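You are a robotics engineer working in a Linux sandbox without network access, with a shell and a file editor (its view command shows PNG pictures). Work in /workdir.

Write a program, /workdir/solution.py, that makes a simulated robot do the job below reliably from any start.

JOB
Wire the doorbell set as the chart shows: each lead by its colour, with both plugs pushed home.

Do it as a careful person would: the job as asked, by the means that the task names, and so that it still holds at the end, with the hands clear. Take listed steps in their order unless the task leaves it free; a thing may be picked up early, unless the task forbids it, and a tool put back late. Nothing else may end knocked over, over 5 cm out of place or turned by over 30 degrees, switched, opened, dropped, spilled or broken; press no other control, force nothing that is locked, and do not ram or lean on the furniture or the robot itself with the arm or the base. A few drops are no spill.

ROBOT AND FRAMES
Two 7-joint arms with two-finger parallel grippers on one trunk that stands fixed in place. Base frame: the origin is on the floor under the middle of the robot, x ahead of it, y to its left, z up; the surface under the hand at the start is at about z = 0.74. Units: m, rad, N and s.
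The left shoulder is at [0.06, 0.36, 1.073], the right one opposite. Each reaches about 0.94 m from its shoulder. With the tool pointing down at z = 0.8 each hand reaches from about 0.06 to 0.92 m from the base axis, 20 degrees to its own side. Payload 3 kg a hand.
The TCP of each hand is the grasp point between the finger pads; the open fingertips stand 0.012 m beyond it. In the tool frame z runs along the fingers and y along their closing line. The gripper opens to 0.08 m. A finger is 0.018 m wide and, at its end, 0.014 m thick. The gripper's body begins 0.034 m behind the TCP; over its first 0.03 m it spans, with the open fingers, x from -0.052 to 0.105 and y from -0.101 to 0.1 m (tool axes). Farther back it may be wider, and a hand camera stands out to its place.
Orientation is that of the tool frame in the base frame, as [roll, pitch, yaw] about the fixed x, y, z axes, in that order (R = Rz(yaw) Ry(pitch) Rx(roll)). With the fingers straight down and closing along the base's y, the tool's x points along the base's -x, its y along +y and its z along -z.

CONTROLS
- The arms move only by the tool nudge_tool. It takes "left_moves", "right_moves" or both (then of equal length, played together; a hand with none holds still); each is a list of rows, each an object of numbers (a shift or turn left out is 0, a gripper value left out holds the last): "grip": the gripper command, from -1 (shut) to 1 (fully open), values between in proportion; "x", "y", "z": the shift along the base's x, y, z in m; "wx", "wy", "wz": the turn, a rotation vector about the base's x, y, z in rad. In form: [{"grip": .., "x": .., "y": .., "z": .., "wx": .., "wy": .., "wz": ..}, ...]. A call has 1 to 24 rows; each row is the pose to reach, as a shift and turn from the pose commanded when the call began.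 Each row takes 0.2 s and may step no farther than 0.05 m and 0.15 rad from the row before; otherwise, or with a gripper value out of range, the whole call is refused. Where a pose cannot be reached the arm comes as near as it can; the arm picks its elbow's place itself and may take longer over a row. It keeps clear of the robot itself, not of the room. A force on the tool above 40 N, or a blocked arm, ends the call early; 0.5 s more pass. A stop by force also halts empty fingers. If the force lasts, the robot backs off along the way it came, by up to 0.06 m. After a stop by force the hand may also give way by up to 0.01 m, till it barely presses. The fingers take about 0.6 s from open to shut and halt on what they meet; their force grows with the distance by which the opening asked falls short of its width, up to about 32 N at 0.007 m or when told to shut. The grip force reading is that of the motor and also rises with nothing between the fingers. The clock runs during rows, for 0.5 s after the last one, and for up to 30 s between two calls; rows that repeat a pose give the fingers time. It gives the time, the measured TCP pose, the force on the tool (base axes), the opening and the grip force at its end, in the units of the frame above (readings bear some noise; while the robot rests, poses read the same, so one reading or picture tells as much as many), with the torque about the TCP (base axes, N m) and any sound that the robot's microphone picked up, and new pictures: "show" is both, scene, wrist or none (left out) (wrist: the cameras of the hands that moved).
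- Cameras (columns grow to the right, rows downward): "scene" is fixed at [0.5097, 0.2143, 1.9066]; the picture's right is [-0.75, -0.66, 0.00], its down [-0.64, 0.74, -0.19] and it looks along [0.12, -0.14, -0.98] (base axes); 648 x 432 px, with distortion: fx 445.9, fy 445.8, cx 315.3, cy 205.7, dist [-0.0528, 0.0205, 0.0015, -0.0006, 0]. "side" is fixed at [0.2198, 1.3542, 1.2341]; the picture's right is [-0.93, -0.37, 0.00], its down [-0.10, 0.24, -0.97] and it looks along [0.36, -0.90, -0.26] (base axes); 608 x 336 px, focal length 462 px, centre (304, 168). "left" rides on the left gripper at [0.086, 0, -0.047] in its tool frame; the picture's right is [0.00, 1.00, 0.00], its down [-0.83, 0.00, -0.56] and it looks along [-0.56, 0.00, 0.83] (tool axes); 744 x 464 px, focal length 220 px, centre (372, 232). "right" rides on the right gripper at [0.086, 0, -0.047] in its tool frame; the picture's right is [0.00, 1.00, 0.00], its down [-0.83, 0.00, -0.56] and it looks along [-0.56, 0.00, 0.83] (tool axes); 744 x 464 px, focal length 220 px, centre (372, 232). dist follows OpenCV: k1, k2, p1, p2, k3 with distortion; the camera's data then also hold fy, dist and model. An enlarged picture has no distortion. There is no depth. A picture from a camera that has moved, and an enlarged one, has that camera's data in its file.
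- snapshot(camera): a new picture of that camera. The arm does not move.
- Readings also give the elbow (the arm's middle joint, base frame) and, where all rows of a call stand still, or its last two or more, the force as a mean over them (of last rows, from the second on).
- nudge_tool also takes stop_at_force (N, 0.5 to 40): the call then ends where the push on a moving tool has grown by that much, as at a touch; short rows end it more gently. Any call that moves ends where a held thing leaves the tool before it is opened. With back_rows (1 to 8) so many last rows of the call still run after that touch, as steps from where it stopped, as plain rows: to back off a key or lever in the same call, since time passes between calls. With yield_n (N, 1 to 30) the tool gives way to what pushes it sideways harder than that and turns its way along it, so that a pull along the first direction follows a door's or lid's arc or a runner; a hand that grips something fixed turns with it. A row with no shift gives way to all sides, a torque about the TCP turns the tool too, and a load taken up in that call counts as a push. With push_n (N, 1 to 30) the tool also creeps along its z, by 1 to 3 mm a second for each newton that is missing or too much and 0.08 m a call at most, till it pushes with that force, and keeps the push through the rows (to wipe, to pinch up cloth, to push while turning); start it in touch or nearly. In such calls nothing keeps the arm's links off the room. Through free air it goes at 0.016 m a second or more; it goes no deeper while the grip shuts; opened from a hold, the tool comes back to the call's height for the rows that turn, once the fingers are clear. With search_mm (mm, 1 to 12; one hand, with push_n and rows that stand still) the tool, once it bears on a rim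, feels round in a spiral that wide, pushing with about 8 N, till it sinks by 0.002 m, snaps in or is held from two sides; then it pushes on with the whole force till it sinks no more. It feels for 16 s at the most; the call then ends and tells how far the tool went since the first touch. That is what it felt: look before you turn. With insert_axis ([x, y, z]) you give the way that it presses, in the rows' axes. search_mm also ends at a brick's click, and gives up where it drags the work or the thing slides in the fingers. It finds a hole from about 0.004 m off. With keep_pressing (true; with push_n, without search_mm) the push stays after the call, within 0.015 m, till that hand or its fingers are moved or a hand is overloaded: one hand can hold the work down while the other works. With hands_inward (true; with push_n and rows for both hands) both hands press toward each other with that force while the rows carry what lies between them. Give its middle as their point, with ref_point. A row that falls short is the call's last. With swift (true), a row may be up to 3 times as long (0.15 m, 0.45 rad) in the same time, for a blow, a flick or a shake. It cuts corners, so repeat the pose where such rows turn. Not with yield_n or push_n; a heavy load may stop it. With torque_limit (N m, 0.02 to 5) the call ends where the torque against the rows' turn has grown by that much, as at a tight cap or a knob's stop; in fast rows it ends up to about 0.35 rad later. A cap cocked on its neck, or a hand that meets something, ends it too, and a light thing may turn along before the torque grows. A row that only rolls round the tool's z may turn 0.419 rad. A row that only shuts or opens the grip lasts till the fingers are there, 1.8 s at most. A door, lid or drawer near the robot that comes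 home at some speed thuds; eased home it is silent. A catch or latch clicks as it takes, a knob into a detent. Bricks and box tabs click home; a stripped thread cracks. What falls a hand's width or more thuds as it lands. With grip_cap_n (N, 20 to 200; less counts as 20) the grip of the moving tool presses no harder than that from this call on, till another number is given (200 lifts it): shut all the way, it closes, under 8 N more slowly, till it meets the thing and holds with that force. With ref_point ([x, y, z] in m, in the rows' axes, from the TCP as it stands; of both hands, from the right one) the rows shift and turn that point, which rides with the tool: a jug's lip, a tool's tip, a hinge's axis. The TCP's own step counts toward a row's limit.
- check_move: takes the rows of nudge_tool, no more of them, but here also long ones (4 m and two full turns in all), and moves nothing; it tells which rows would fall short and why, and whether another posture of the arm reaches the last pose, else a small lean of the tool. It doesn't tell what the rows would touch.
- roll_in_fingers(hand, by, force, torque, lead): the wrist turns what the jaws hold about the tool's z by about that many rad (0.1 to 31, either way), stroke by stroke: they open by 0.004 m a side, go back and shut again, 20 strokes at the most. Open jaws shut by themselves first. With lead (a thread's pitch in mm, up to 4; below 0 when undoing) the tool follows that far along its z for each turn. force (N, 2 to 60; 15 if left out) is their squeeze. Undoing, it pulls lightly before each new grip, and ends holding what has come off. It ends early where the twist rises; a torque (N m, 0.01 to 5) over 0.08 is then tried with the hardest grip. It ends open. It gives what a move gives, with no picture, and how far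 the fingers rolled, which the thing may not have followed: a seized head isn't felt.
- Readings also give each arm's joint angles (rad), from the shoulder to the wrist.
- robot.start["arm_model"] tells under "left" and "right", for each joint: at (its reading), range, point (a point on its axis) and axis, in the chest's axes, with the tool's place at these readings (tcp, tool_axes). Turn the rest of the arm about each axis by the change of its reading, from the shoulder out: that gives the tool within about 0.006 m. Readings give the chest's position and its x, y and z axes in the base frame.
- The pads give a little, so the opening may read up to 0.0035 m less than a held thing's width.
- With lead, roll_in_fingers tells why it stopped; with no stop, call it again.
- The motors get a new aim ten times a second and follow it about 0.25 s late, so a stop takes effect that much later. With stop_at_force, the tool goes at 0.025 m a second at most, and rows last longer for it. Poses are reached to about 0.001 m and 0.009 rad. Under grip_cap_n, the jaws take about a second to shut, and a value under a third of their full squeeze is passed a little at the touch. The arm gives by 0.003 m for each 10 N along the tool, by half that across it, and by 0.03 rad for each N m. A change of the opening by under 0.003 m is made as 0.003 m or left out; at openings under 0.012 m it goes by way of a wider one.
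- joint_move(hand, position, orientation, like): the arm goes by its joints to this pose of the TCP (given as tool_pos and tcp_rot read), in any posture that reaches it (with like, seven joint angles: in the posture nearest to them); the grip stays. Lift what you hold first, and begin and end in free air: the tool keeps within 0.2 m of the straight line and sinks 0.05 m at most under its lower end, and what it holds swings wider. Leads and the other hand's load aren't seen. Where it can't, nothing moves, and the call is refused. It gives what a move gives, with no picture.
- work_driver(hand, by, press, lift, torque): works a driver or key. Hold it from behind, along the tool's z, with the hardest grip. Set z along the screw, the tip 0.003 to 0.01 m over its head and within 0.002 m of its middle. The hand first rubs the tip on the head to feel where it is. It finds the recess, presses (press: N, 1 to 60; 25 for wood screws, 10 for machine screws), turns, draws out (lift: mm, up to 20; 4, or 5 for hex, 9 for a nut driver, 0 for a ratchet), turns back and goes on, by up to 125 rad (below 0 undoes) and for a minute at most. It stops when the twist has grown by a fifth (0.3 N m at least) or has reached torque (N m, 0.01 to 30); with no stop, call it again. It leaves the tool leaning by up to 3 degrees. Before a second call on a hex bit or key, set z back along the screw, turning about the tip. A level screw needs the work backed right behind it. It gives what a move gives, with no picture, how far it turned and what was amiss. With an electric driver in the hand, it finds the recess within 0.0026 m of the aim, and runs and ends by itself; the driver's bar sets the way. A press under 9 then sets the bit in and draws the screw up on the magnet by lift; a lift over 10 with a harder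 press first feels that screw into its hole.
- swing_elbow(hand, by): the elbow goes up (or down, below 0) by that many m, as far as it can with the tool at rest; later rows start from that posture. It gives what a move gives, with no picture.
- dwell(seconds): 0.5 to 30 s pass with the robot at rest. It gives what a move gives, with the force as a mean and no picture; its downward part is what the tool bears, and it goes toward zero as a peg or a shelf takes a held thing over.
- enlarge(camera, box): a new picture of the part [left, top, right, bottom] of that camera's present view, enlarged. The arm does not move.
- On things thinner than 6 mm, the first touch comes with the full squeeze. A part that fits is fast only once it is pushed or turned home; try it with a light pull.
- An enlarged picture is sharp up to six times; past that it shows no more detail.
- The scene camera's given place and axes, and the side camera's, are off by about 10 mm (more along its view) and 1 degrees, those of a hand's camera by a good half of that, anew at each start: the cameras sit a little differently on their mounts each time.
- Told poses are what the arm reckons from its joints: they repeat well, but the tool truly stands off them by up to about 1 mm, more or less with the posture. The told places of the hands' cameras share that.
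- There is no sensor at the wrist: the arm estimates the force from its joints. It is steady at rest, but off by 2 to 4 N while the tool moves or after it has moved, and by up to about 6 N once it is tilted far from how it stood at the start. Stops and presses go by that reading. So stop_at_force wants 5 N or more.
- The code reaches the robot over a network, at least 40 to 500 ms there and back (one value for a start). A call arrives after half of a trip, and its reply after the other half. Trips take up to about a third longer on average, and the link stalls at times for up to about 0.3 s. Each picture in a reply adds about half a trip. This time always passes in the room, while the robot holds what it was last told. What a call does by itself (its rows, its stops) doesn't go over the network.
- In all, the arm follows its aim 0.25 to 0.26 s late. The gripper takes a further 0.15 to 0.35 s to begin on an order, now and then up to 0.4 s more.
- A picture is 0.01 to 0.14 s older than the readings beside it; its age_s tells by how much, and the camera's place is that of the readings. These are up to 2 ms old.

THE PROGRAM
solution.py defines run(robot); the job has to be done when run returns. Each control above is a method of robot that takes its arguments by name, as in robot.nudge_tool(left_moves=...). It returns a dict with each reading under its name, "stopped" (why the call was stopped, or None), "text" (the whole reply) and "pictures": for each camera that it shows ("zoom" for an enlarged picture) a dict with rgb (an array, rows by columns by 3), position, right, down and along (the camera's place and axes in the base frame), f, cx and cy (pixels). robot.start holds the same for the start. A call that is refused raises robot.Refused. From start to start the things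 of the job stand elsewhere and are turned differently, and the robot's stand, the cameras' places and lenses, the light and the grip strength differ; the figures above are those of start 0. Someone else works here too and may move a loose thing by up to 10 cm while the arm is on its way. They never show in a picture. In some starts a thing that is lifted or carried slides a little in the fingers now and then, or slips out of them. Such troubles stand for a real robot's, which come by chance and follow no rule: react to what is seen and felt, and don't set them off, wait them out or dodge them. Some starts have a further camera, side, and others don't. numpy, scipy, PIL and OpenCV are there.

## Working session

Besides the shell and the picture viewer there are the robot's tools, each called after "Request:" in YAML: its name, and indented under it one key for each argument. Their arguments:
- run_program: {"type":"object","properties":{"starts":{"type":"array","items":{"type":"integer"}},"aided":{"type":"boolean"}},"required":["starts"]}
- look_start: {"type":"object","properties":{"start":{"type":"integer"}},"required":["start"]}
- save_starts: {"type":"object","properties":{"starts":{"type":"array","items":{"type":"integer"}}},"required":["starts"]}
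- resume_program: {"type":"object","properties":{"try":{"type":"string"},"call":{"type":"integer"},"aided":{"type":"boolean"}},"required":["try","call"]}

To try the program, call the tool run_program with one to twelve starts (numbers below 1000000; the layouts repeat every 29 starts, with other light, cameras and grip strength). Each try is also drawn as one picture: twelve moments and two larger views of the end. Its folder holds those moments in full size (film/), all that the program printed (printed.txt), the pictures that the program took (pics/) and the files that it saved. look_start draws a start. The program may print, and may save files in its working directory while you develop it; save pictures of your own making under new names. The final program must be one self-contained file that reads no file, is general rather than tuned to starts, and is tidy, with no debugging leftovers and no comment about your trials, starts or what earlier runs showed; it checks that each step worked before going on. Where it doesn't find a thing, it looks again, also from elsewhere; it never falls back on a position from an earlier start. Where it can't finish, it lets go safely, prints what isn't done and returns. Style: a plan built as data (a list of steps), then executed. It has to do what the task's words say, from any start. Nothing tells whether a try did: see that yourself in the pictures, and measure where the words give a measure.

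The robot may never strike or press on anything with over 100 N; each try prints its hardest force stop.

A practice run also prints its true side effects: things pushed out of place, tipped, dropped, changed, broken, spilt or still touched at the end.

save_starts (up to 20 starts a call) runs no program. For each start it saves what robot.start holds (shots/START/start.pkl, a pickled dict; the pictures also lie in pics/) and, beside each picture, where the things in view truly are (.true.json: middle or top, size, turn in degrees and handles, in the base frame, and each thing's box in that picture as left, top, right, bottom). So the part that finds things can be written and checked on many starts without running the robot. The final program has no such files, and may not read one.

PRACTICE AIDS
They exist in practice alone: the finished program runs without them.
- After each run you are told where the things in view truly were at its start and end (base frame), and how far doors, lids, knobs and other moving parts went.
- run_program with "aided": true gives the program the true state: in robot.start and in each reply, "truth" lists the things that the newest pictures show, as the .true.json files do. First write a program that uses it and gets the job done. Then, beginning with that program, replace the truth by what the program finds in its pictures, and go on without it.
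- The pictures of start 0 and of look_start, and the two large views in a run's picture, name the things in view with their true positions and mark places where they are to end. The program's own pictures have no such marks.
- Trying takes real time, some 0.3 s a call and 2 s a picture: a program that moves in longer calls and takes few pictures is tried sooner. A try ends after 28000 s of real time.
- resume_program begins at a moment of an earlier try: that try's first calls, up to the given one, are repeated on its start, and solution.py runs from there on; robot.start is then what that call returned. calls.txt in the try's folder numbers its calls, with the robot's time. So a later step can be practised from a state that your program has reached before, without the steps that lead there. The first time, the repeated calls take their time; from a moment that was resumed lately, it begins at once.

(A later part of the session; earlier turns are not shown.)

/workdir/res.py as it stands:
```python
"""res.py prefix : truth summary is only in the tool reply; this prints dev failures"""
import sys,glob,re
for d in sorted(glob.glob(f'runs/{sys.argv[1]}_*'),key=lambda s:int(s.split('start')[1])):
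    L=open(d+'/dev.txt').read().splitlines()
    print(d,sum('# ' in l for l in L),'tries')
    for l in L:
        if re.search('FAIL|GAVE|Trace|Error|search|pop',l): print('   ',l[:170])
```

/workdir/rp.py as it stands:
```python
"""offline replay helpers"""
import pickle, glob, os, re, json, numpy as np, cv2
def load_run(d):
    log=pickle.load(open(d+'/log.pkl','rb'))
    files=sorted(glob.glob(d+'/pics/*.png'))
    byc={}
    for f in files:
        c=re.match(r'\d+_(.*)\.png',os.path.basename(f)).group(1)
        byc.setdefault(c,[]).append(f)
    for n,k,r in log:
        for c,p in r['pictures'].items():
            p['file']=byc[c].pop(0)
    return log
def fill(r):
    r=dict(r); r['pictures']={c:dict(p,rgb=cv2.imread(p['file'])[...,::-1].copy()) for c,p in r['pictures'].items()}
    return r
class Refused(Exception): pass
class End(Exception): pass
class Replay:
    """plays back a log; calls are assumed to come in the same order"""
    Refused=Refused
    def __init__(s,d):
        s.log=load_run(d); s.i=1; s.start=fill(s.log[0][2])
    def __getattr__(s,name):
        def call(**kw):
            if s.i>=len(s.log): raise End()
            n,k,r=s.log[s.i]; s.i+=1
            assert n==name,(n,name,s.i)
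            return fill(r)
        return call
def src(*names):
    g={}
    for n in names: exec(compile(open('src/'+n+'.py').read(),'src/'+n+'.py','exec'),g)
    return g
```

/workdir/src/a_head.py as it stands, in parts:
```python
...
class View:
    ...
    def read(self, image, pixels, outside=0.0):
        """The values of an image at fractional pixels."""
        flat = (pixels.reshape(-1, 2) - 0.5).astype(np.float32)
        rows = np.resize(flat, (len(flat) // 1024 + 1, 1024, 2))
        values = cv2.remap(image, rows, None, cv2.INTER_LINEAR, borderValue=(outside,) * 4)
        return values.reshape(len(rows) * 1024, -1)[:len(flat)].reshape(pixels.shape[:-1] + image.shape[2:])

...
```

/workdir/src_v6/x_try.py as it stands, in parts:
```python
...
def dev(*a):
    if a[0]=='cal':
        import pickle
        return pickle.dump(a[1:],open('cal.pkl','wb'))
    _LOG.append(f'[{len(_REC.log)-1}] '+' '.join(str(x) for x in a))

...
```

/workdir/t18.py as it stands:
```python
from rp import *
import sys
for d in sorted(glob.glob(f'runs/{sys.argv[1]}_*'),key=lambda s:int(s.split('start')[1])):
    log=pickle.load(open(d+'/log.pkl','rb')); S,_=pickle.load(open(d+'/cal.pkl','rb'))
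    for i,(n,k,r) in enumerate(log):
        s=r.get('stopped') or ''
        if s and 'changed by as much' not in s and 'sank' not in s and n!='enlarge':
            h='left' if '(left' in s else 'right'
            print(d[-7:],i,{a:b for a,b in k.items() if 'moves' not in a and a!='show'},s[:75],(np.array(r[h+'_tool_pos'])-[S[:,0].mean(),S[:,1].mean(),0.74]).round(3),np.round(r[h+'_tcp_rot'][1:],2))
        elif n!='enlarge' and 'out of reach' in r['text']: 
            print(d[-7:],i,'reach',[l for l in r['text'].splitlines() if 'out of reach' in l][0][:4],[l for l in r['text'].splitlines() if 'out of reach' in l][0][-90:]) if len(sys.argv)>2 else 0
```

Request:
run_program:
  starts: [132,134,135,140,141,143,145,148,150,167,171,173]

```text
start 132: the program ran to its end; ended at 1192 s after 592 calls; force stops 0; side effects: none; picture: runs/015_start132/film.png
truly, at the start (base frame, m): green lead middle [0.591, -0.057, 0.744]; green plug middle [0.604, 0.068, 0.747], turned -171.0 degrees; green plug middle [0.652, 0.081, 0.747], turned 22.0 degrees; white lead middle [0.581, 0.312, 0.743]; white plug middle [0.521, 0.171, 0.747], turned 159.0 degrees; white plug middle [0.57, 0.159, 0.747], turned 6.0 degrees; blue lead middle [0.68, 0.359, 0.743]; blue plug middle [0.659, 0.206, 0.747], turned 172.0 degrees; blue plug middle [0.709, 0.208, 0.747], turned 18.0 degrees; red lead middle [0.609, -0.187, 0.743]; red plug middle [0.628, -0.035, 0.747], turned 157.0 degrees; red plug middle [0.676, -0.049, 0.747], turned 150.0 degrees
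truly, at the end (base frame, m): green lead middle [0.702, 0.262, 0.775]; green plug middle [0.763, 0.098, 0.77], turned 86.0 degrees; green plug middle [0.763, 0.429, 0.77], turned 91.0 degrees; white lead middle [0.659, 0.138, 0.752]; white plug middle [0.763, 0.29, 0.77], turned -138.0 degrees; white plug middle [0.763, -0.014, 0.77], turned 155.0 degrees; blue lead middle [0.632, 0.001, 0.75]; blue plug middle [0.763, -0.15, 0.77], turned -94.0 degrees; blue plug middle [0.763, 0.154, 0.77], turned 87.0 degrees; red lead middle [0.638, -0.126, 0.752]; red plug middle [0.763, 0.042, 0.77], turned 89.0 degrees; red plug middle [0.763, -0.29, 0.77], turned 29.0 degrees
All leads are wired as the chart shows.

start 134: the program ran to its end; ended at 844 s after 385 calls; force stops 0; side effects: none; picture: runs/015_start134/film.png
truly, at the start (base frame, m): green lead middle [0.605, -0.218, 0.744]; green plug middle [0.501, -0.104, 0.747], turned -154.0 degrees; green plug middle [0.545, -0.078, 0.747], turned -154.0 degrees; white lead middle [0.654, 0.288, 0.743]; white plug middle [0.614, 0.14, 0.747], turned 168.0 degrees; white plug middle [0.664, 0.135, 0.747], turned 8.0 degrees; blue lead middle [0.663, 0.124, 0.743]; blue plug middle [0.58, -0.001, 0.747], turned 144.0 degrees; blue plug middle [0.624, -0.025, 0.747], turned -21.0 degrees; red lead middle [0.543, -0.275, 0.743]; red plug middle [0.616, -0.14, 0.748], turned -160.0 degrees; red plug middle [0.656, -0.171, 0.747], turned 129.0 degrees
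truly, at the end (base frame, m): green lead middle [0.588, 0.115, 0.753]; green plug middle [0.713, 0.28, 0.77], turned 22.0 degrees; green plug middle [0.713, -0.052, 0.77], turned 51.0 degrees; white lead middle [0.581, -0.016, 0.752]; white plug middle [0.713, -0.164, 0.77], turned 94.0 degrees; white plug middle [0.713, 0.14, 0.77], turned -119.0 degrees; blue lead middle [0.581, -0.148, 0.75]; blue plug middle [0.713, -0.3, 0.77], turned 141.0 degrees; blue plug middle [0.713, 0.004, 0.77], turned 93.0 degrees; red lead middle [0.589, -0.279, 0.756]; red plug middle [0.713, -0.108, 0.77], turned -90.0 degrees; red plug middle [0.713, -0.44, 0.77], turned 11.0 degrees
All leads are wired as the chart shows.

start 135: the program ran to its end; ended at 704 s after 333 calls; force stops 1, the hardest at 40 N; side effects: none; picture: runs/015_start135/film.png
truly, at the start (base frame, m): green lead middle [0.661, -0.247, 0.743]; green plug middle [0.623, -0.099, 0.747], turned 178.0 degrees; green plug middle [0.673, -0.094, 0.747], turned 14.0 degrees; white lead middle [0.427, 0.122, 0.716]; white plug middle [0.477, -0.018, 0.747], turned -146.0 degrees; white plug middle [0.516, 0.012, 0.747], turned -143.0 degrees; blue lead middle [0.663, 0.179, 0.743]; blue plug middle [0.588, 0.052, 0.747], turned 141.0 degrees; blue plug middle [0.63, 0.025, 0.747], turned -25.0 degrees; red lead middle [0.504, -0.301, 0.743]; red plug middle [0.569, -0.162, 0.747], turned 138.0 degrees; red plug middle [0.61, -0.19, 0.747], turned 126.0 degrees; wiring chart middle [1.007, 0.013, 0.873], turned -90.0 degrees
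truly, at the end (base frame, m): green lead middle [0.598, 0.099, 0.765]; green plug middle [0.713, 0.28, 0.77], turned 120.0 degrees; green plug middle [0.713, -0.052, 0.77], turned 92.0 degrees; white lead middle [0.583, -0.004, 0.75]; white plug middle [0.712, -0.164, 0.769], turned 170.0 degrees; white plug middle [0.713, 0.14, 0.77], turned -93.0 degrees; blue lead middle [0.583, -0.153, 0.75]; blue plug middle [0.713, -0.3, 0.769], turned 156.0 degrees; blue plug middle [0.713, 0.004, 0.77], turned 87.0 degrees; red lead middle [0.588, -0.275, 0.753]; red plug middle [0.713, -0.108, 0.77], turned 68.0 degrees; red plug middle [0.713, -0.44, 0.77], turned 89.0 degrees
All leads are wired as the chart shows.

start 140: the program ran to its end; ended at 1155 s after 546 calls; force stops 0; side effects: none; picture: runs/015_start140/film.png
truly, at the start (base frame, m): green lead middle [0.494, -0.298, 0.743]; green plug middle [0.507, -0.145, 0.747], turned 159.0 degrees; green plug middle [0.555, -0.157, 0.747], turned -4.0 degrees; white lead middle [0.597, 0.146, 0.743]; white plug middle [0.618, -0.006, 0.747], turned -170.0 degrees; white plug middle [0.666, 0.008, 0.747], turned 66.0 degrees; blue lead middle [0.503, 0.222, 0.743]; blue plug middle [0.524, 0.07, 0.747], turned -173.0 degrees; blue plug middle [0.572, 0.085, 0.747], turned 33.0 degrees; red lead middle [0.588, -0.232, 0.743]; red plug middle [0.605, -0.076, 0.747], turned 147.0 degrees; red plug middle [0.65, -0.098, 0.747], turned 146.0 degrees; wiring chart middle [0.987, -0.064, 0.873], turned -89.0 degrees
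truly, at the end (base frame, m): green lead middle [0.588, 0.215, 0.752]; green plug middle [0.713, 0.38, 0.77], turned 86.0 degrees; green plug middle [0.713, 0.048, 0.77], turned 52.0 degrees; white lead middle [0.603, 0.079, 0.755]; white plug middle [0.713, -0.064, 0.77], turned -90.0 degrees; white plug middle [0.713, 0.24, 0.77], turned -89.0 degrees; blue lead middle [0.582, -0.046, 0.751]; blue plug middle [0.713, -0.2, 0.77], turned 105.0 degrees; blue plug middle [0.713, 0.104, 0.77], turned -93.0 degrees; red lead middle [0.588, -0.181, 0.753]; red plug middle [0.713, -0.008, 0.77], turned 97.0 degrees; red plug middle [0.713, -0.34, 0.77], turned 90.0 degrees
Could not lay out the white lead: all tries were in vain.
All leads are wired as the chart shows.

start 141: the program ran to its end; ended at 896 s after 452 calls; force stops 0; side effects: none; picture: runs/015_start141/film.png
truly, at the start (base frame, m): green lead middle [0.532, -0.051, 0.743]; green plug middle [0.48, 0.094, 0.747], turned -177.0 degrees; green plug middle [0.529, 0.102, 0.747], turned 24.0 degrees; white lead middle [0.458, 0.392, 0.743]; white plug middle [0.436, 0.24, 0.747], turned 174.0 degrees; white plug middle [0.486, 0.241, 0.747], turned 20.0 degrees; blue lead middle [0.6, 0.218, 0.743]; blue plug middle [0.574, 0.067, 0.747], turned 170.0 degrees; blue plug middle [0.624, 0.067, 0.747], turned 16.0 degrees; red lead middle [0.617, -0.214, 0.743]; red plug middle [0.553, -0.082, 0.747], turned -159.0 degrees; red plug middle [0.599, -0.058, 0.747], turned -163.0 degrees
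truly, at the end (base frame, m): green lead middle [0.538, 0.265, 0.752]; green plug middle [0.663, 0.43, 0.77], turned 85.0 degrees; green plug middle [0.663, 0.098, 0.77], turned 66.0 degrees; white lead middle [0.531, 0.141, 0.753]; white plug middle [0.663, 0.29, 0.77], turned 92.0 degrees; white plug middle [0.663, -0.014, 0.77], turned -88.0 degrees; blue lead middle [0.532, 0.004, 0.75]; blue plug middle [0.663, -0.15, 0.77], turned 93.0 degrees; blue plug middle [0.663, 0.154, 0.77], turned -79.0 degrees; red lead middle [0.539, -0.115, 0.753]; red plug middle [0.663, 0.042, 0.77], turned -70.0 degrees; red plug middle [0.663, -0.29, 0.77], turned -95.0 degrees
All leads are wired as the chart shows.

start 143: the program ran to its end; ended at 880 s after 389 calls; force stops 0; side effects: none; picture: runs/015_start143/film.png
truly, at the start (base frame, m): green lead middle [0.594, -0.224, 0.743]; green plug middle [0.552, -0.076, 0.747], turned 179.0 degrees; green plug middle [0.602, -0.071, 0.747], turned 15.0 degrees; white lead middle [0.65, 0.293, 0.744]; white plug middle [0.546, 0.175, 0.747], turned 139.0 degrees; white plug middle [0.589, 0.158, 0.747], turned 146.0 degrees; blue lead middle [0.685, 0.236, 0.744]; blue plug middle [0.635, 0.089, 0.747], turned -4.0 degrees; blue plug middle [0.683, 0.085, 0.747], turned -7.0 degrees; red lead middle [0.718, -0.184, 0.743]; red plug middle [0.657, -0.05, 0.747], turned -161.0 degrees; red plug middle [0.702, -0.028, 0.747], turned -162.0 degrees
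truly, at the end (base frame, m): green lead middle [0.676, 0.164, 0.757]; green plug middle [0.763, 0.33, 0.77], turned 76.0 degrees; green plug middle [0.763, -0.002, 0.77], turned 87.0 degrees; white lead middle [0.631, 0.039, 0.751]; white plug middle [0.763, -0.114, 0.77], turned 97.0 degrees; white plug middle [0.763, 0.19, 0.77], turned -103.0 degrees; blue lead middle [0.632, -0.097, 0.75]; blue plug middle [0.763, -0.25, 0.77], turned 125.0 degrees; blue plug middle [0.763, 0.054, 0.77], turned -88.0 degrees; red lead middle [0.638, -0.219, 0.753]; red plug middle [0.763, -0.058, 0.77], turned -75.0 degrees; red plug middle [0.763, -0.39, 0.77], turned 91.0 degrees
All leads are wired as the chart shows.

start 145: the program ran to its end; ended at 1158 s after 491 calls; force stops 0; side effects: none; picture: runs/015_start145/film.png
truly, at the start (base frame, m): green lead middle [0.745, -0.171, 0.767]; green plug middle [0.675, -0.05, 0.747], turned 40.0 degrees; green plug middle [0.717, -0.022, 0.747], turned 39.0 degrees; white lead middle [0.639, 0.138, 0.743]; white plug middle [0.568, -0.006, 0.747], turned 154.0 degrees; white plug middle [0.603, 0.003, 0.747], turned 137.0 degrees; blue lead middle [0.775, 0.352, 0.744]; blue plug middle [0.92, 0.557, 0.748], turned -37.0 degrees; blue plug middle [0.748, 0.102, 0.747], turned -173.0 degrees; red lead middle [0.587, -0.32, 0.743]; red plug middle [0.626, -0.172, 0.747], turned 149.0 degrees; red plug middle [0.672, -0.192, 0.747], turned 141.0 degrees
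truly, at the end (base frame, m): green lead middle [0.678, 0.161, 0.759]; green plug middle [0.763, -0.002, 0.77], turned -90.0 degrees; green plug middle [0.763, 0.33, 0.77], turned -90.0 degrees; white lead middle [0.631, 0.039, 0.751]; white plug middle [0.763, -0.114, 0.77], turned 130.0 degrees; white plug middle [0.763, 0.19, 0.77], turned -118.0 degrees; blue lead middle [0.635, -0.098, 0.748]; blue plug middle [0.763, -0.25, 0.77], turned -90.0 degrees; blue plug middle [0.763, 0.054, 0.77], turned -90.0 degrees; red lead middle [0.637, -0.225, 0.752]; red plug middle [0.763, -0.058, 0.77], turned -83.0 degrees; red plug middle [0.763, -0.39, 0.77], turned 84.0 degrees
All leads are wired as the chart shows.

start 148: the program ran to its end; ended at 984 s after 396 calls; force stops 0; side effects: none; picture: runs/015_start148/film.png
truly, at the start (base frame, m): green lead middle [0.401, -0.48, 0.739]; green plug middle [0.469, -0.343, 0.748], turned -35.0 degrees; green plug middle [0.509, -0.372, 0.748], turned -35.0 degrees; white lead middle [0.45, -0.004, 0.743]; white plug middle [0.511, -0.145, 0.747], turned -154.0 degrees; white plug middle [0.553, -0.118, 0.747], turned -154.0 degrees; blue lead middle [0.619, 0.185, 0.743]; blue plug middle [0.583, 0.035, 0.747], turned 167.0 degrees; blue plug middle [0.633, 0.032, 0.747], turned 12.0 degrees; red lead middle [0.607, -0.372, 0.743]; red plug middle [0.566, -0.224, 0.747], turned 179.0 degrees; red plug middle [0.616, -0.219, 0.747], turned 171.0 degrees
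truly, at the end (base frame, m): green lead middle [0.583, 0.062, 0.764]; green plug middle [0.663, -0.102, 0.77], turned -83.0 degrees; green plug middle [0.663, 0.23, 0.77], turned 93.0 degrees; white lead middle [0.532, -0.06, 0.751]; white plug middle [0.663, -0.214, 0.77], turned -122.0 degrees; white plug middle [0.663, 0.09, 0.77], turned -127.0 degrees; blue lead middle [0.533, -0.197, 0.749]; blue plug middle [0.663, -0.35, 0.769], turned -169.0 degrees; blue plug middle [0.663, -0.046, 0.77], turned 93.0 degrees; red lead middle [0.538, -0.323, 0.752]; red plug middle [0.663, -0.158, 0.77], turned -84.0 degrees; red plug middle [0.663, -0.49, 0.77], turned 38.0 degrees
All leads are wired as the chart shows.

start 150: the program ran to its end; ended at 878 s after 401 calls; force stops 0; side effects: none; picture: runs/015_start150/film.png
truly, at the start (base frame, m): green lead middle [0.677, -0.379, 0.744]; green plug middle [0.559, -0.28, 0.747], turned -146.0 degrees; green plug middle [0.598, -0.248, 0.747], turned -147.0 degrees; white lead middle [0.536, 0.014, 0.743]; white plug middle [0.596, -0.128, 0.747], turned -154.0 degrees; white plug middle [0.638, -0.101, 0.747], turned -154.0 degrees; blue lead middle [0.697, 0.138, 0.743]; blue plug middle [0.623, 0.004, 0.747], turned 151.0 degrees; blue plug middle [0.67, -0.013, 0.747], turned -3.0 degrees; red lead middle [0.649, -0.417, 0.744]; red plug middle [0.693, -0.27, 0.747], turned -28.0 degrees; red plug middle [0.738, -0.291, 0.748], turned -83.0 degrees
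truly, at the end (base frame, m): green lead middle [0.638, 0.065, 0.753]; green plug middle [0.763, 0.23, 0.77], turned 58.0 degrees; green plug middle [0.763, -0.102, 0.77], turned -113.0 degrees; white lead middle [0.631, -0.057, 0.752]; white plug middle [0.763, -0.214, 0.77], turned 99.0 degrees; white plug middle [0.763, 0.09, 0.77], turned -123.0 degrees; blue lead middle [0.633, -0.196, 0.751]; blue plug middle [0.763, -0.35, 0.77], turned -96.0 degrees; blue plug middle [0.763, -0.046, 0.77], turned 96.0 degrees; red lead middle [0.638, -0.326, 0.752]; red plug middle [0.763, -0.158, 0.77], turned -36.0 degrees; red plug middle [0.763, -0.49, 0.77], turned 85.0 degrees
All leads are wired as the chart shows.

start 167: the program ran to its end; ended at 959 s after 368 calls; force stops 0; side effects: none; picture: runs/015_start167/film.png
truly, at the start (base frame, m): green lead middle [0.559, -0.234, 0.743]; green plug middle [0.519, -0.086, 0.747], turned 179.0 degrees; green plug middle [0.568, -0.081, 0.747], turned 15.0 degrees; white lead middle [0.636, 0.237, 0.743]; white plug middle [0.547, 0.112, 0.747], turned 147.0 degrees; white plug middle [0.592, 0.09, 0.747], turned -7.0 degrees; blue lead middle [0.741, 0.172, 0.743]; blue plug middle [0.703, 0.023, 0.747], turned 166.0 degrees; blue plug middle [0.753, 0.019, 0.747], turned 12.0 degrees; red lead middle [0.667, -0.288, 0.743]; red plug middle [0.667, -0.135, 0.747], turned 164.0 degrees; red plug middle [0.717, -0.143, 0.747], turned 156.0 degrees
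truly, at the end (base frame, m): green lead middle [0.678, 0.112, 0.758]; green plug middle [0.763, 0.28, 0.77], turned 86.0 degrees; green plug middle [0.763, -0.052, 0.77], turned 92.0 degrees; white lead middle [0.631, -0.016, 0.751]; white plug middle [0.763, -0.164, 0.77], turned -114.0 degrees; white plug middle [0.763, 0.14, 0.77], turned -89.0 degrees; blue lead middle [0.633, -0.146, 0.749]; blue plug middle [0.763, -0.3, 0.77], turned -136.0 degrees; blue plug middle [0.763, 0.004, 0.77], turned -93.0 degrees; red lead middle [0.637, -0.275, 0.753]; red plug middle [0.763, -0.108, 0.77], turned 84.0 degrees; red plug middle [0.763, -0.44, 0.77], turned 68.0 degrees
All leads are wired as the chart shows.

start 171: the program ran to its end; ended at 885 s after 414 calls; force stops 0; side effects: none; picture: runs/015_start171/film.png
truly, at the start (base frame, m): green lead middle [0.624, -0.271, 0.743]; green plug middle [0.668, -0.124, 0.747], turned 147.0 degrees; green plug middle [0.713, -0.146, 0.747], turned -17.0 degrees; white lead middle [0.485, 0.123, 0.719]; white plug middle [0.513, -0.025, 0.747], turned -155.0 degrees; white plug middle [0.56, 0.001, 0.747], turned -150.0 degrees; blue lead middle [0.616, 0.173, 0.743]; blue plug middle [0.625, 0.019, 0.747], turned -177.0 degrees; blue plug middle [0.674, 0.03, 0.747], turned 29.0 degrees; red lead middle [0.697, -0.445, 0.743]; red plug middle [0.695, -0.292, 0.747], turned 164.0 degrees; red plug middle [0.744, -0.299, 0.747], turned 157.0 degrees
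truly, at the end (base frame, m): green lead middle [0.673, 0.06, 0.772]; green plug middle [0.763, 0.23, 0.77], turned 91.0 degrees; green plug middle [0.762, -0.102, 0.769], turned -93.0 degrees; white lead middle [0.633, -0.069, 0.753]; white plug middle [0.763, 0.09, 0.77], turned 156.0 degrees; white plug middle [0.763, -0.214, 0.77], turned -78.0 degrees; blue lead middle [0.632, -0.197, 0.751]; blue plug middle [0.763, -0.35, 0.77], turned -58.0 degrees; blue plug middle [0.763, -0.046, 0.77], turned 96.0 degrees; red lead middle [0.637, -0.325, 0.753]; red plug middle [0.763, -0.158, 0.77], turned -82.0 degrees; red plug middle [0.763, -0.49, 0.77], turned 73.0 degrees
All leads are wired as the chart shows.

start 173: the program ran to its end; ended at 932 s after 435 calls; force stops 0; side effects: none; picture: runs/015_start173/film.png
truly, at the start (base frame, m): green lead middle [0.469, -0.309, 0.743]; green plug middle [0.485, -0.157, 0.747], turned -9.0 degrees; green plug middle [0.533, -0.17, 0.747], turned -9.0 degrees; white lead middle [0.482, 0.046, 0.743]; white plug middle [0.543, -0.095, 0.747], turned -153.0 degrees; white plug middle [0.585, -0.068, 0.747], turned -153.0 degrees; blue lead middle [0.609, 0.192, 0.743]; blue plug middle [0.619, 0.039, 0.747], turned -177.0 degrees; blue plug middle [0.668, 0.05, 0.747], turned 28.0 degrees; red lead middle [0.693, -0.247, 0.743]; red plug middle [0.642, -0.111, 0.747], turned -162.0 degrees; red plug middle [0.687, -0.09, 0.747], turned -165.0 degrees
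truly, at the end (base frame, m): green lead middle [0.588, 0.112, 0.751]; green plug middle [0.713, 0.28, 0.77], turned 21.0 degrees; green plug middle [0.713, -0.052, 0.77], turned -8.0 degrees; white lead middle [0.618, -0.017, 0.753]; white plug middle [0.712, 0.14, 0.769], turned 6.0 degrees; white plug middle [0.713, -0.164, 0.77], turned -71.0 degrees; blue lead middle [0.583, -0.145, 0.75]; blue plug middle [0.713, -0.3, 0.77], turned -141.0 degrees; blue plug middle [0.713, 0.004, 0.77], turned -89.0 degrees; red lead middle [0.589, -0.269, 0.751]; red plug middle [0.713, -0.108, 0.77], turned -85.0 degrees; red plug middle [0.713, -0.44, 0.77], turned -54.0 degrees
All leads are wired as the chart shows.
```

```bash
cd /workdir && python res.py 015 | cut -c1-140; python t18.py 015 | cut -c1-200; grep -E '# |FAIL|GAVE|lies' runs/015_start140/dev.txt | grep -v press | cut -c1-150 | head -40
```

```text
runs/015_start132 39 tries
    [337] carried None 0.0033 [-0.3, -2.6, 3.0] ['heard: pop']
    [376] FAIL press
    [460] search ['heard: snap'] [  3.444  -1.026  -1.276  -5.579 -23.994] [-2.3, -2.1, 1.7] stopped in row 10 (left hand): it sank and bear
runs/015_start134 26 tries
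runs/015_start135 23 tries
runs/015_start140 37 tries
    [106] FAIL the lead is not squarely between the fingers
    [119] FAIL the lead is not squarely between the fingers
    [134] FAIL the lead is not squarely between the fingers
    [147] FAIL the lead is not squarely between the fingers
    [162] FAIL the lead is not squarely between the fingers
    [176] FAIL the lead is not squarely between the fingers
    [180] GAVE UP lay out the white lead
    [326] FAIL the white plug lies otherwise than it seemed
    [331] FAIL the white plug lies otherwise than it seemed
runs/015_start141 29 tries
    [159] FAIL the blue plug lies otherwise than it seemed
    [252] search [] [ -3.916   1.344   0.717 -25.269 -18.992] [0.7, -1.0, -3.1] stopped in row 10 (left hand): it sank and bears again, or i
    [253] FAIL the plug did not snap in
    [358] FAIL the red plug lies otherwise than it seemed
runs/015_start143 26 tries
    [157] search [] [ -4.006   0.678  -0.792 -25.136 -15.987] [-0.4, 0.5, 2.5] stopped in row 10 (left hand): it sank and bears again, or is
    [158] FAIL the plug did not snap in
runs/015_start145 32 tries
runs/015_start148 27 tries
    [48] FAIL the lead is not squarely between the fingers
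runs/015_start150 27 tries
runs/015_start167 25 tries
runs/015_start171 28 tries
runs/015_start173 29 tries
    [352] search [] [  0.153  -1.036   4.081  21.135 -26.995] [0.7, 0.5, -0.4] stopped in row 10 (right hand): it sank and bears again, or i
    [353] FAIL the plug did not snap in
tart135 117 {'stop_at_force': 6} stopped in row 6 (right hand): the force on the tool passed its limit at 40 [-0.268 -0.582  0.012] [0.   3.04]
tart148 48 {} stopped in row 10 (left hand): the held thing left the tool; the commanded  [-0.265  0.664  0.028] [0.2 1.3]
[17] # haul green t=36 [ 0.469 -0.409  1.363] 7.7 right cable 0.0 [0.001 0.007] 1.3 [ 0.604 -0.447 -1.2  ] [ 0.508 -0.2  ]
[37] # haul blue t=84 [ 0.47   0.334 -1.271] 3.3 left cable 0.0 [ 0.002 -0.007] -1.2 [ 0.593  0.05  -1.2  ] [0.497 0.297]
[56] lies green 1 [0.938 0.442 0.474 0.066]
[56] # haul green t=128 [ 0.515 -0.193 -1.247] 0.3 left cable 0.0 [-0.    -0.005] -1.6 [ 0.653  0.49  -0.8  ] [0.469 0.68 ]
[77] lies green 2 [0.066 0.116 0.156 0.082]
[77] # haul red t=179 [ 0.56  -0.343  1.326] 0.0 right cable 0.0 [0.001 0.   ] 1.3 [ 0.598 -0.33   1.05 ] [ 0.466 -0.56 ]
[97] lies red 1 [0.061 0.323 0.373 0.068]
[97] # fetch white t=224 [0.55  0.224 1.571] 5.2 left cable 0.0 [0. 0.] 3.1 [0.628 0.153 0.5  ] [0.618 0.47 ]
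[106] FAIL the lead is not squarely between the fingers
[110] # fetch white t=251 [ 0.615  0.206 -1.314] 5.6 left cable 0.0 [0. 0.] 0.0 [0.628 0.179 0.5  ] [0.618 0.52 ]
[119] FAIL the lead is not squarely between the fingers
[125] # fetch white t=282 [ 0.604  0.235 -0.954] 5.6 left cable 0.0 [0. 0.] 0.0 [0.628 0.163 0.5  ] [0.618 0.47 ]
[134] FAIL the lead is not squarely between the fingers
[138] # fetch white t=308 [0.558 0.188 1.909] 7.0 left cable 0.0 [0. 0.] 3.1 [0.628 0.168 0.5  ] [0.618 0.52 ]
[147] FAIL the lead is not squarely between the fingers
[153] # fetch white t=339 [ 0.627  0.164 -1.351] 6.9 left cable 0.0 [0. 0.] 0.0 [0.628 0.137 0.5  ] [0.618 0.52 ]
[162] FAIL the lead is not squarely between the fingers
[167] # haul white t=369 [ 0.575  0.265 -1.28 ] 7.9 left cable 0.0 [ 0.021 -0.031] 2.8 [ 0.593  0.3   -1.05 ] [0.461 0.53 ]
[176] FAIL the lead is not squarely between the fingers
[180] GAVE UP lay out the white lead
[180] lies blue 1 [0.051 0.208 0.357 0.026]
[180] # haul blue t=395 [ 0.5    0.304 -1.048] 2.5 left cable 0.0 [ 0.001 -0.003] -1.5 [ 0.593  0.05  -1.05 ] [0.461 0.28 ]
[200] lies blue 2 [0.091 0.269 0.324 0.077]
[200] # fetch white t=441 [0.552 0.212 1.606] 2.0 left cable 0.0 [0. 0.] 3.1 [0.628 0.191 0.5  ] [0.618 0.52 ]
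[219] # fetch white t=487 [ 0.604  0.501 -2.014] 2.3 left cable 0.0 [0. 0.] 0.0 [ 0.628  0.613 -0.5  ] [0.618 0.27 ]
[237] # haul white t=531 [0.555 0.309 0.536] 2.0 left cable 0.0 [0.005 0.004] 0.6 [ 0.613  0.27  -1.05 ] [0.481 0.5  ]
[256] lies white 1 [0.07  0.217 0.044 0.089]
[256] lies blue 2 [0.093 0.067 0.127 0.09 ]
[256] # blue 5 t=572 [ 0.654  0.12  -1.048] 1.1 left sides [-0.005  0.   ] 0 0.25 None
[273] # blue 1 t=607 [ 0.582  0.063 -0.764] 3.0 right sides [-0.005  0.   ] 0 0.33 None
[290] lies white 1 [0.07  0.204 0.125 0.089]
[290] # white 2 t=643 [ 0.578  0.313 -1.138] 3.8 left sides [-0.005  0.   ] 0 0.25 None
[307] # white 6 t=681 [0.711 0.273 1.085] 10.5 right cable [-0.167  0.006] 0.1 0.2 [0.598 0.27  1.485]
[323] # white 6 t=714 [0.656 0.247 0.935] -3.4 left sides [-0.005  0.   ] 0 0.33 None
[326] FAIL the white plug lies otherwise than it seemed
[328] # white 6 t=726 [0.656 0.247 0.961] -0.3 left sides [-0.005  0.   ] 0 0.33 None
[331] FAIL the white plug lies otherwise than it seemed
[333] # white 6 t=740 [0.656 0.247 0.956] 0.4 left ends [0 0] -1.6 0.0 [0.618 0.195 0.956]
[348] # white 6 t=770 [0.614 0.2   1.092] -3.4 left sides [-0.005  0.   ] 0 0.33 None
[363] lies green 2 [0.066 0.259 0.223 0.076]
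```

```bash
cd /workdir && python t30.py 015 '^\[(37|97|110|125|138|153|167|180|200)\] #' 140; grep -E '^\[(9[7-9]|1[0-7][0-9])\]' runs/015_start140/dev.txt | grep -E 'cable [0-9]|down|shut|carried' | cut -c1-100
```

```text
9
[97] # fetch white t=224 [0.55  0.224 1.571] 5.2 left cable 0.0 [0. 0.] 3.1 [0.628 0.153 0.5  ] [0.6
[102] cable 1.0 0.0 -0.002 -0.0
[105] down True 0.0031 [-0.6, 2.3, 1.4]
[106] shut 0.0045 0.0 29.3 [0.0, 1.5, -0.6]
[110] # fetch white t=251 [ 0.615  0.206 -1.314] 5.6 left cable 0.0 [0. 0.] 0.0 [0.628 0.179 0.5  ] 
[115] cable 1.0 0.0 0.0 -0.0
[118] down True 0.0035 [-1.3, 1.1, 0.1]
[119] shut 0.0046 0.0 29.6 [-1.0, 0.7, -1.5]
[125] # fetch white t=282 [ 0.604  0.235 -0.954] 5.6 left cable 0.0 [0. 0.] 0.0 [0.628 0.163 0.5  ] 
[130] cable 1.0 0.0 0.0 -0.0
[133] down True 0.0034 [0.0, 1.3, 2.4]
[134] shut 0.0043 0.0 29.6 [0.0, 1.3, 0.2]
[138] # fetch white t=308 [0.558 0.188 1.909] 7.0 left cable 0.0 [0. 0.] 3.1 [0.628 0.168 0.5  ] [0.
[143] cable 1.0 0.0 -0.002 -0.0
[146] down True 0.0036 [-0.1, 1.3, 0.3]
[147] shut 0.0046 0.0 29.2 [0.0, 1.3, -0.9]
[153] # fetch white t=339 [ 0.627  0.164 -1.351] 6.9 left cable 0.0 [0. 0.] 0.0 [0.628 0.137 0.5  ] 
[158] cable 1.0 0.0 0.0 -0.0
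[161] down True 0.0036 [-1.1, 1.7, 1.4]
[162] shut 0.0046 0.0 28.9 [-0.8, 1.4, 0.2]
[167] # haul white t=369 [ 0.575  0.265 -1.28 ] 7.9 left cable 0.0 [ 0.021 -0.031] 2.8 [ 0.593  0.3 
[172] cable 1.0 0.001 0.0 -0.0
[175] down True 0.0034 [0.5, 1.8, 0.3]
[176] shut 0.0047 0.0 29.4 [0.8, 2.1, -0.8]
```

View /workdir/view/a.png

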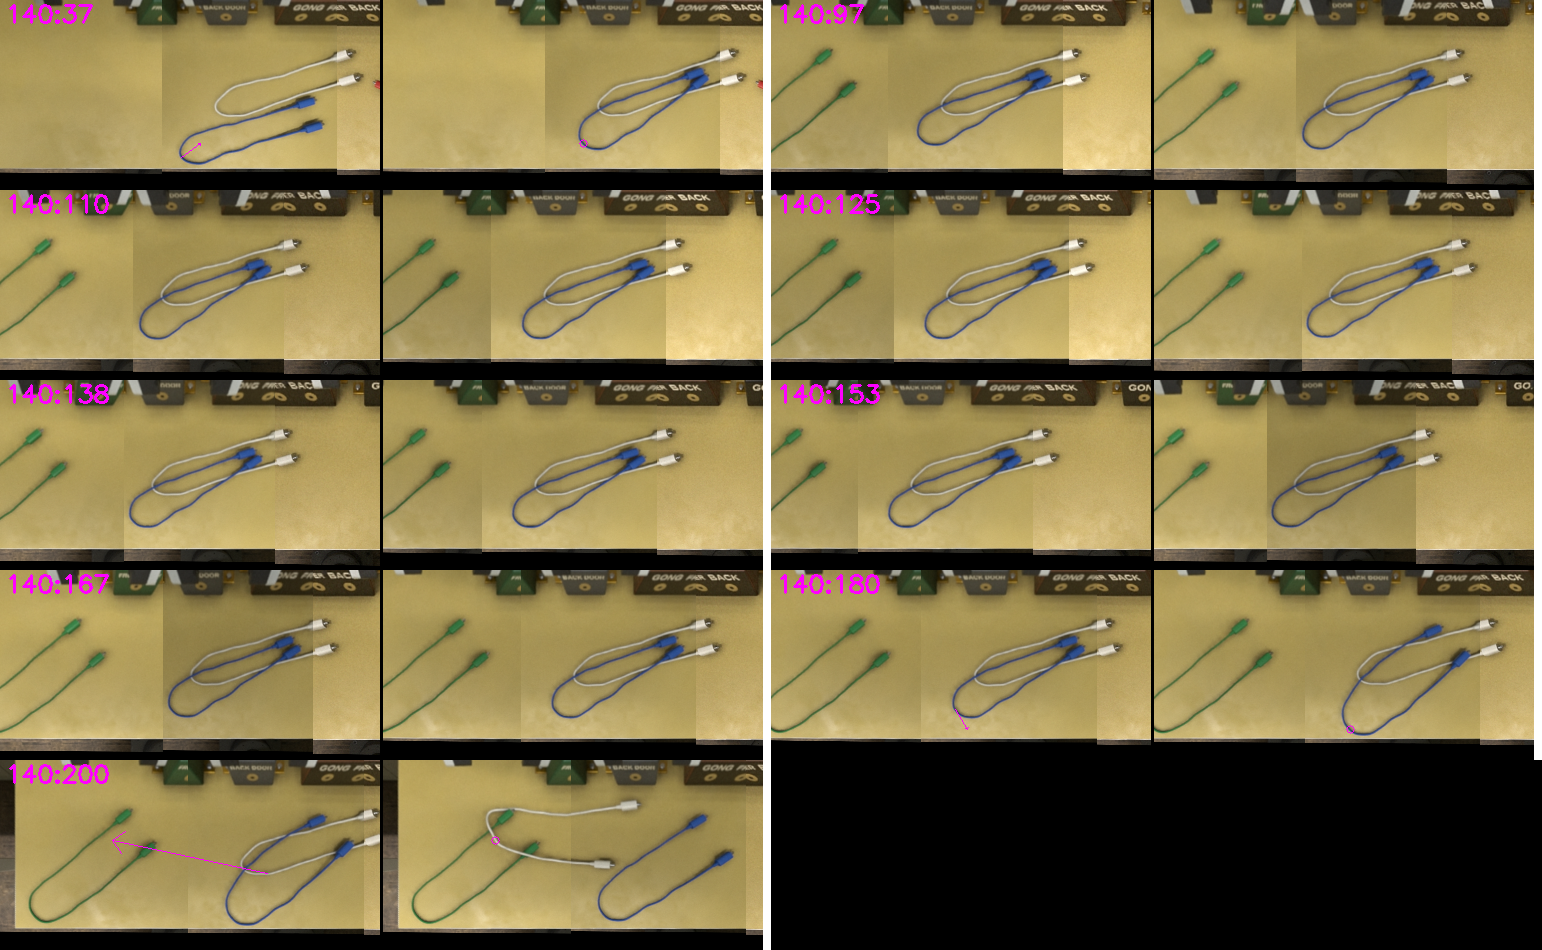

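```bash
cd /workdir && cat > t39.py <<'EOF'
"""first pushes that gave no snap, against the rest"""
import glob,re,numpy as np,sys
rows=[]
for d in sorted(glob.glob('runs/01[3-9]_*')+glob.glob('runs/02*')):
    try: L=open(d+'/dev.txt').read().splitlines()
    except Exception: continue
    for i,l in enumerate(L):
        if re.search(r'# (red|green|blue|white) \d.*None$',l):
            seg=[]
            for m in L[i+1:]:
                if '# ' in m: break
                seg.append(m)
            g=lambda k:next((m for m in seg if re.match(r'\[\d+\] '+k,m)),None)
            if not g('push'): continue
            num=lambda s:[float(x) for x in re.findall(r'-?\d+\.?\d*(?:e-?\d+)?',s[s.index(']')+1:])]
            c=num(g('close')); sh=num(g('shut')); ca=num(g('carried')); p=num(g('push'))
            w=l.split(); 
            rows.append((d[5:].replace('start',''),l[1:l.index(']')],w[2],w[3],'left' if 'left' in l else 'right','snap' in g('push'),c[2],c[3],c[4],c[5],c[6],sh[0],sh[1],ca[0],sh[2],-0.009 if '[-0.009' in l else -0.005,p[:5]))
print(len(rows),sum(not r[5] for r in rows))
for r in rows:
    if not r[5]: print(*r)
ok=np.array([r[6:16] for r in rows if r[5]],float)
np.set_printoptions(precision=4,suppress=True,linewidth=200)
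print('z yaw pitch like1 like2 dz gap gap2 force along'); 
for q in (2,10,50,90,98): print(q,np.percentile(ok,q,axis=0))
print(np.percentile([r[16] for r in rows if r[5]],(2,10,50,90,98),axis=0))
EOF
python t39.py
```

```text
296 8
013_51 130 blue 1 right False 0.747 -0.97 -0.015 0.92 0.92 -0.0001 0.0138 0.0135 42.0 -0.005 [-4.7, -0.0, -2.8, -1.5, -10.0]
013_51 317 red 0 right False 0.747 1.574 -0.085 0.91 0.93 -0.0009 0.014 0.014 41.6 -0.005 [-3.9, -0.7, -0.1, 5.1, -5.0]
014_127 325 red 0 right False 0.749 1.9 -0.152 0.92 0.92 0.0002 0.0138 0.0138 35.9 -0.005 [0.5, -2.0, -1.3, -1.4, -17.0]
014_130 179 white 2 right False 0.748 -0.784 -0.032 0.88 0.92 0.0008 0.0137 0.0134 40.7 -0.005 [-4.0, 0.2, -2.0, -3.2, -13.0]
015_132 447 green 7 left False 0.747 1.889 0.04 0.92 0.93 0.0007 0.0138 0.0138 31.2 -0.005 [1.5, -1.2, -1.8, -0.6, -4.0]
015_141 240 white 6 left False 0.748 0.682 -0.056 0.89 0.92 -0.0005 0.0141 0.0141 30.9 -0.005 [-4.5, -0.1, -1.5, 0.2, -14.0]
015_143 145 blue 5 left False 0.745 -0.867 -0.01 0.92 0.92 -0.0001 0.0139 0.0136 44.0 -0.005 [-4.1, -0.3, -1.1, 1.4, -2.0]
015_173 339 red 3 right False 0.75 0.93 -0.132 0.93 0.92 -0.0001 0.014 0.014 29.9 -0.005 [-0.1, -0.2, -1.8, 1.2, -21.0]
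z yaw pitch like1 like2 dz gap gap2 force along
2 [ 0.745  -1.6193 -0.0778  0.8174  0.7648 -0.001   0.0137  0.0136 23.174  -0.005 ]
10 [ 0.746  -1.2318 -0.0543  0.86    0.9    -0.0006  0.0138  0.0138 27.37   -0.005 ]
50 [ 0.747  -0.646  -0.028   0.92    0.92   -0.0001  0.0139  0.0139 35.9    -0.005 ]
90 [ 0.748   1.1741  0.0013  0.93    0.92    0.0005  0.0142  0.0141 42.8    -0.005 ]
98 [ 0.749   1.6288  0.0268  0.93    0.93    0.0008  0.0155  0.0154 44.3    -0.005 ]
[[ -1.952  -1.226  -1.452  -6.23  -18.26 ]
 [ -0.93   -0.7    -1.     -3.4   -16.   ]
 [  0.4     0.1    -0.4     0.6   -11.   ]
 [  1.83    0.9     0.1     4.7    -6.   ]
 [  2.6     1.3     0.4     6.326  -2.   ]]
```

```bash
cd /workdir && grep -E '# |FAIL|pop' runs/015_start132/dev.txt | grep -v press | cut -c1-140 | sed -n '9,30p'; python t30.py 015 '^\[(2[5-9][0-9]|3[0-9][0-9]|4[0-4][0-9])\] # (green|white|red|haul)' 132
```

```text
[184] # blue 1 t=401 [ 0.592  0.084 -0.988] 2.8 right sides [-0.005  0.   ] 0 0.33 None
[202] # white 6 t=437 [ 0.614  0.348 -0.243] 0.6 left sides [-0.005  0.   ] 0 0.33 None
[219] # white 2 t=469 [ 0.691  0.316 -0.867] 3.3 left sides [-0.005  0.   ] 0 0.25 None
[238] # haul green t=509 [ 0.524  0.731 -1.053] 0.2 left cable 0.0 [-0.003  0.001] -1.5 [ 0.703  0.54  -0.8  ] [0.518 0.73 ]
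[259] # green 7 t=556 [ 0.687  0.577 -0.441] 1.7 left sides [-0.005  0.   ] 0 0.33 None
[276] # green 4 t=588 [0.55  0.526 2.386] 11.3 left cable [-0.059 -0.02 ] -0.4 0.0 [0.668 0.52  1.186]
[293] # green 4 t=622 [0.562 0.532 2.169] 7.9 left cable [-0.058  0.014] 3.6 0.0 [0.628 0.47  1.369]
[310] # green 4 t=654 [0.536 0.478 2.702] 6.2 left cable [-0.045 -0.018] 2.7 0.0 [0.608 0.295 3.902]
[327] # green 4 t=686 [0.764 0.466 1.607] 17.8 left cable [-0.119  0.103] -1.0 0.0 [0.648 0.52  2.007]
[337] carried None 0.0033 [-0.3, -2.6, 3.0] ['heard: pop']
[381] # green 4 t=781 [0.704 0.48  0.472] 7.9 left sides [0.008 0.   ] 0 0.2 [ 0.668  0.32  -0.728]
[397] # green 4 t=814 [ 0.668  0.324 -0.619] -1.7 left sides [-0.005  0.   ] 0 0.25 None
[415] # green 7 t=851 [0.664 0.152 2.333] 11.2 left sides [0 0] 3.1 0.2 [0.628 0.445 1.533]
[431] # green 7 t=886 [0.635 0.393 2.181] 0.3 left sides [0 0] 3.1 0.2 [0.608 0.395 1.381]
[447] # green 7 t=918 [0.605 0.382 1.857] -3.5 left sides [-0.005  0.   ] 0 0.33 None
[466] # red 0 t=959 [ 0.687 -0.314  1.083] 0.3 right sides [-0.005  0.   ] 0 0.33 None
[485] # red 3 t=994 [ 0.625 -0.271  0.585] 8.2 right cable [-0.044  0.002] 0.1 0.0 [ 0.628 -0.18   0.985]
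[500] # red 3 t=1022 [ 0.624 -0.177  1.016] 3.2 right cable [-0.053  0.001] -0.1 0.0 [0.628 0.02  1.416]
[517] # red 3 t=1056 [0.633 0.017 1.353] -3.4 right sides [-0.005  0.   ] 0 0.25 None
10
```

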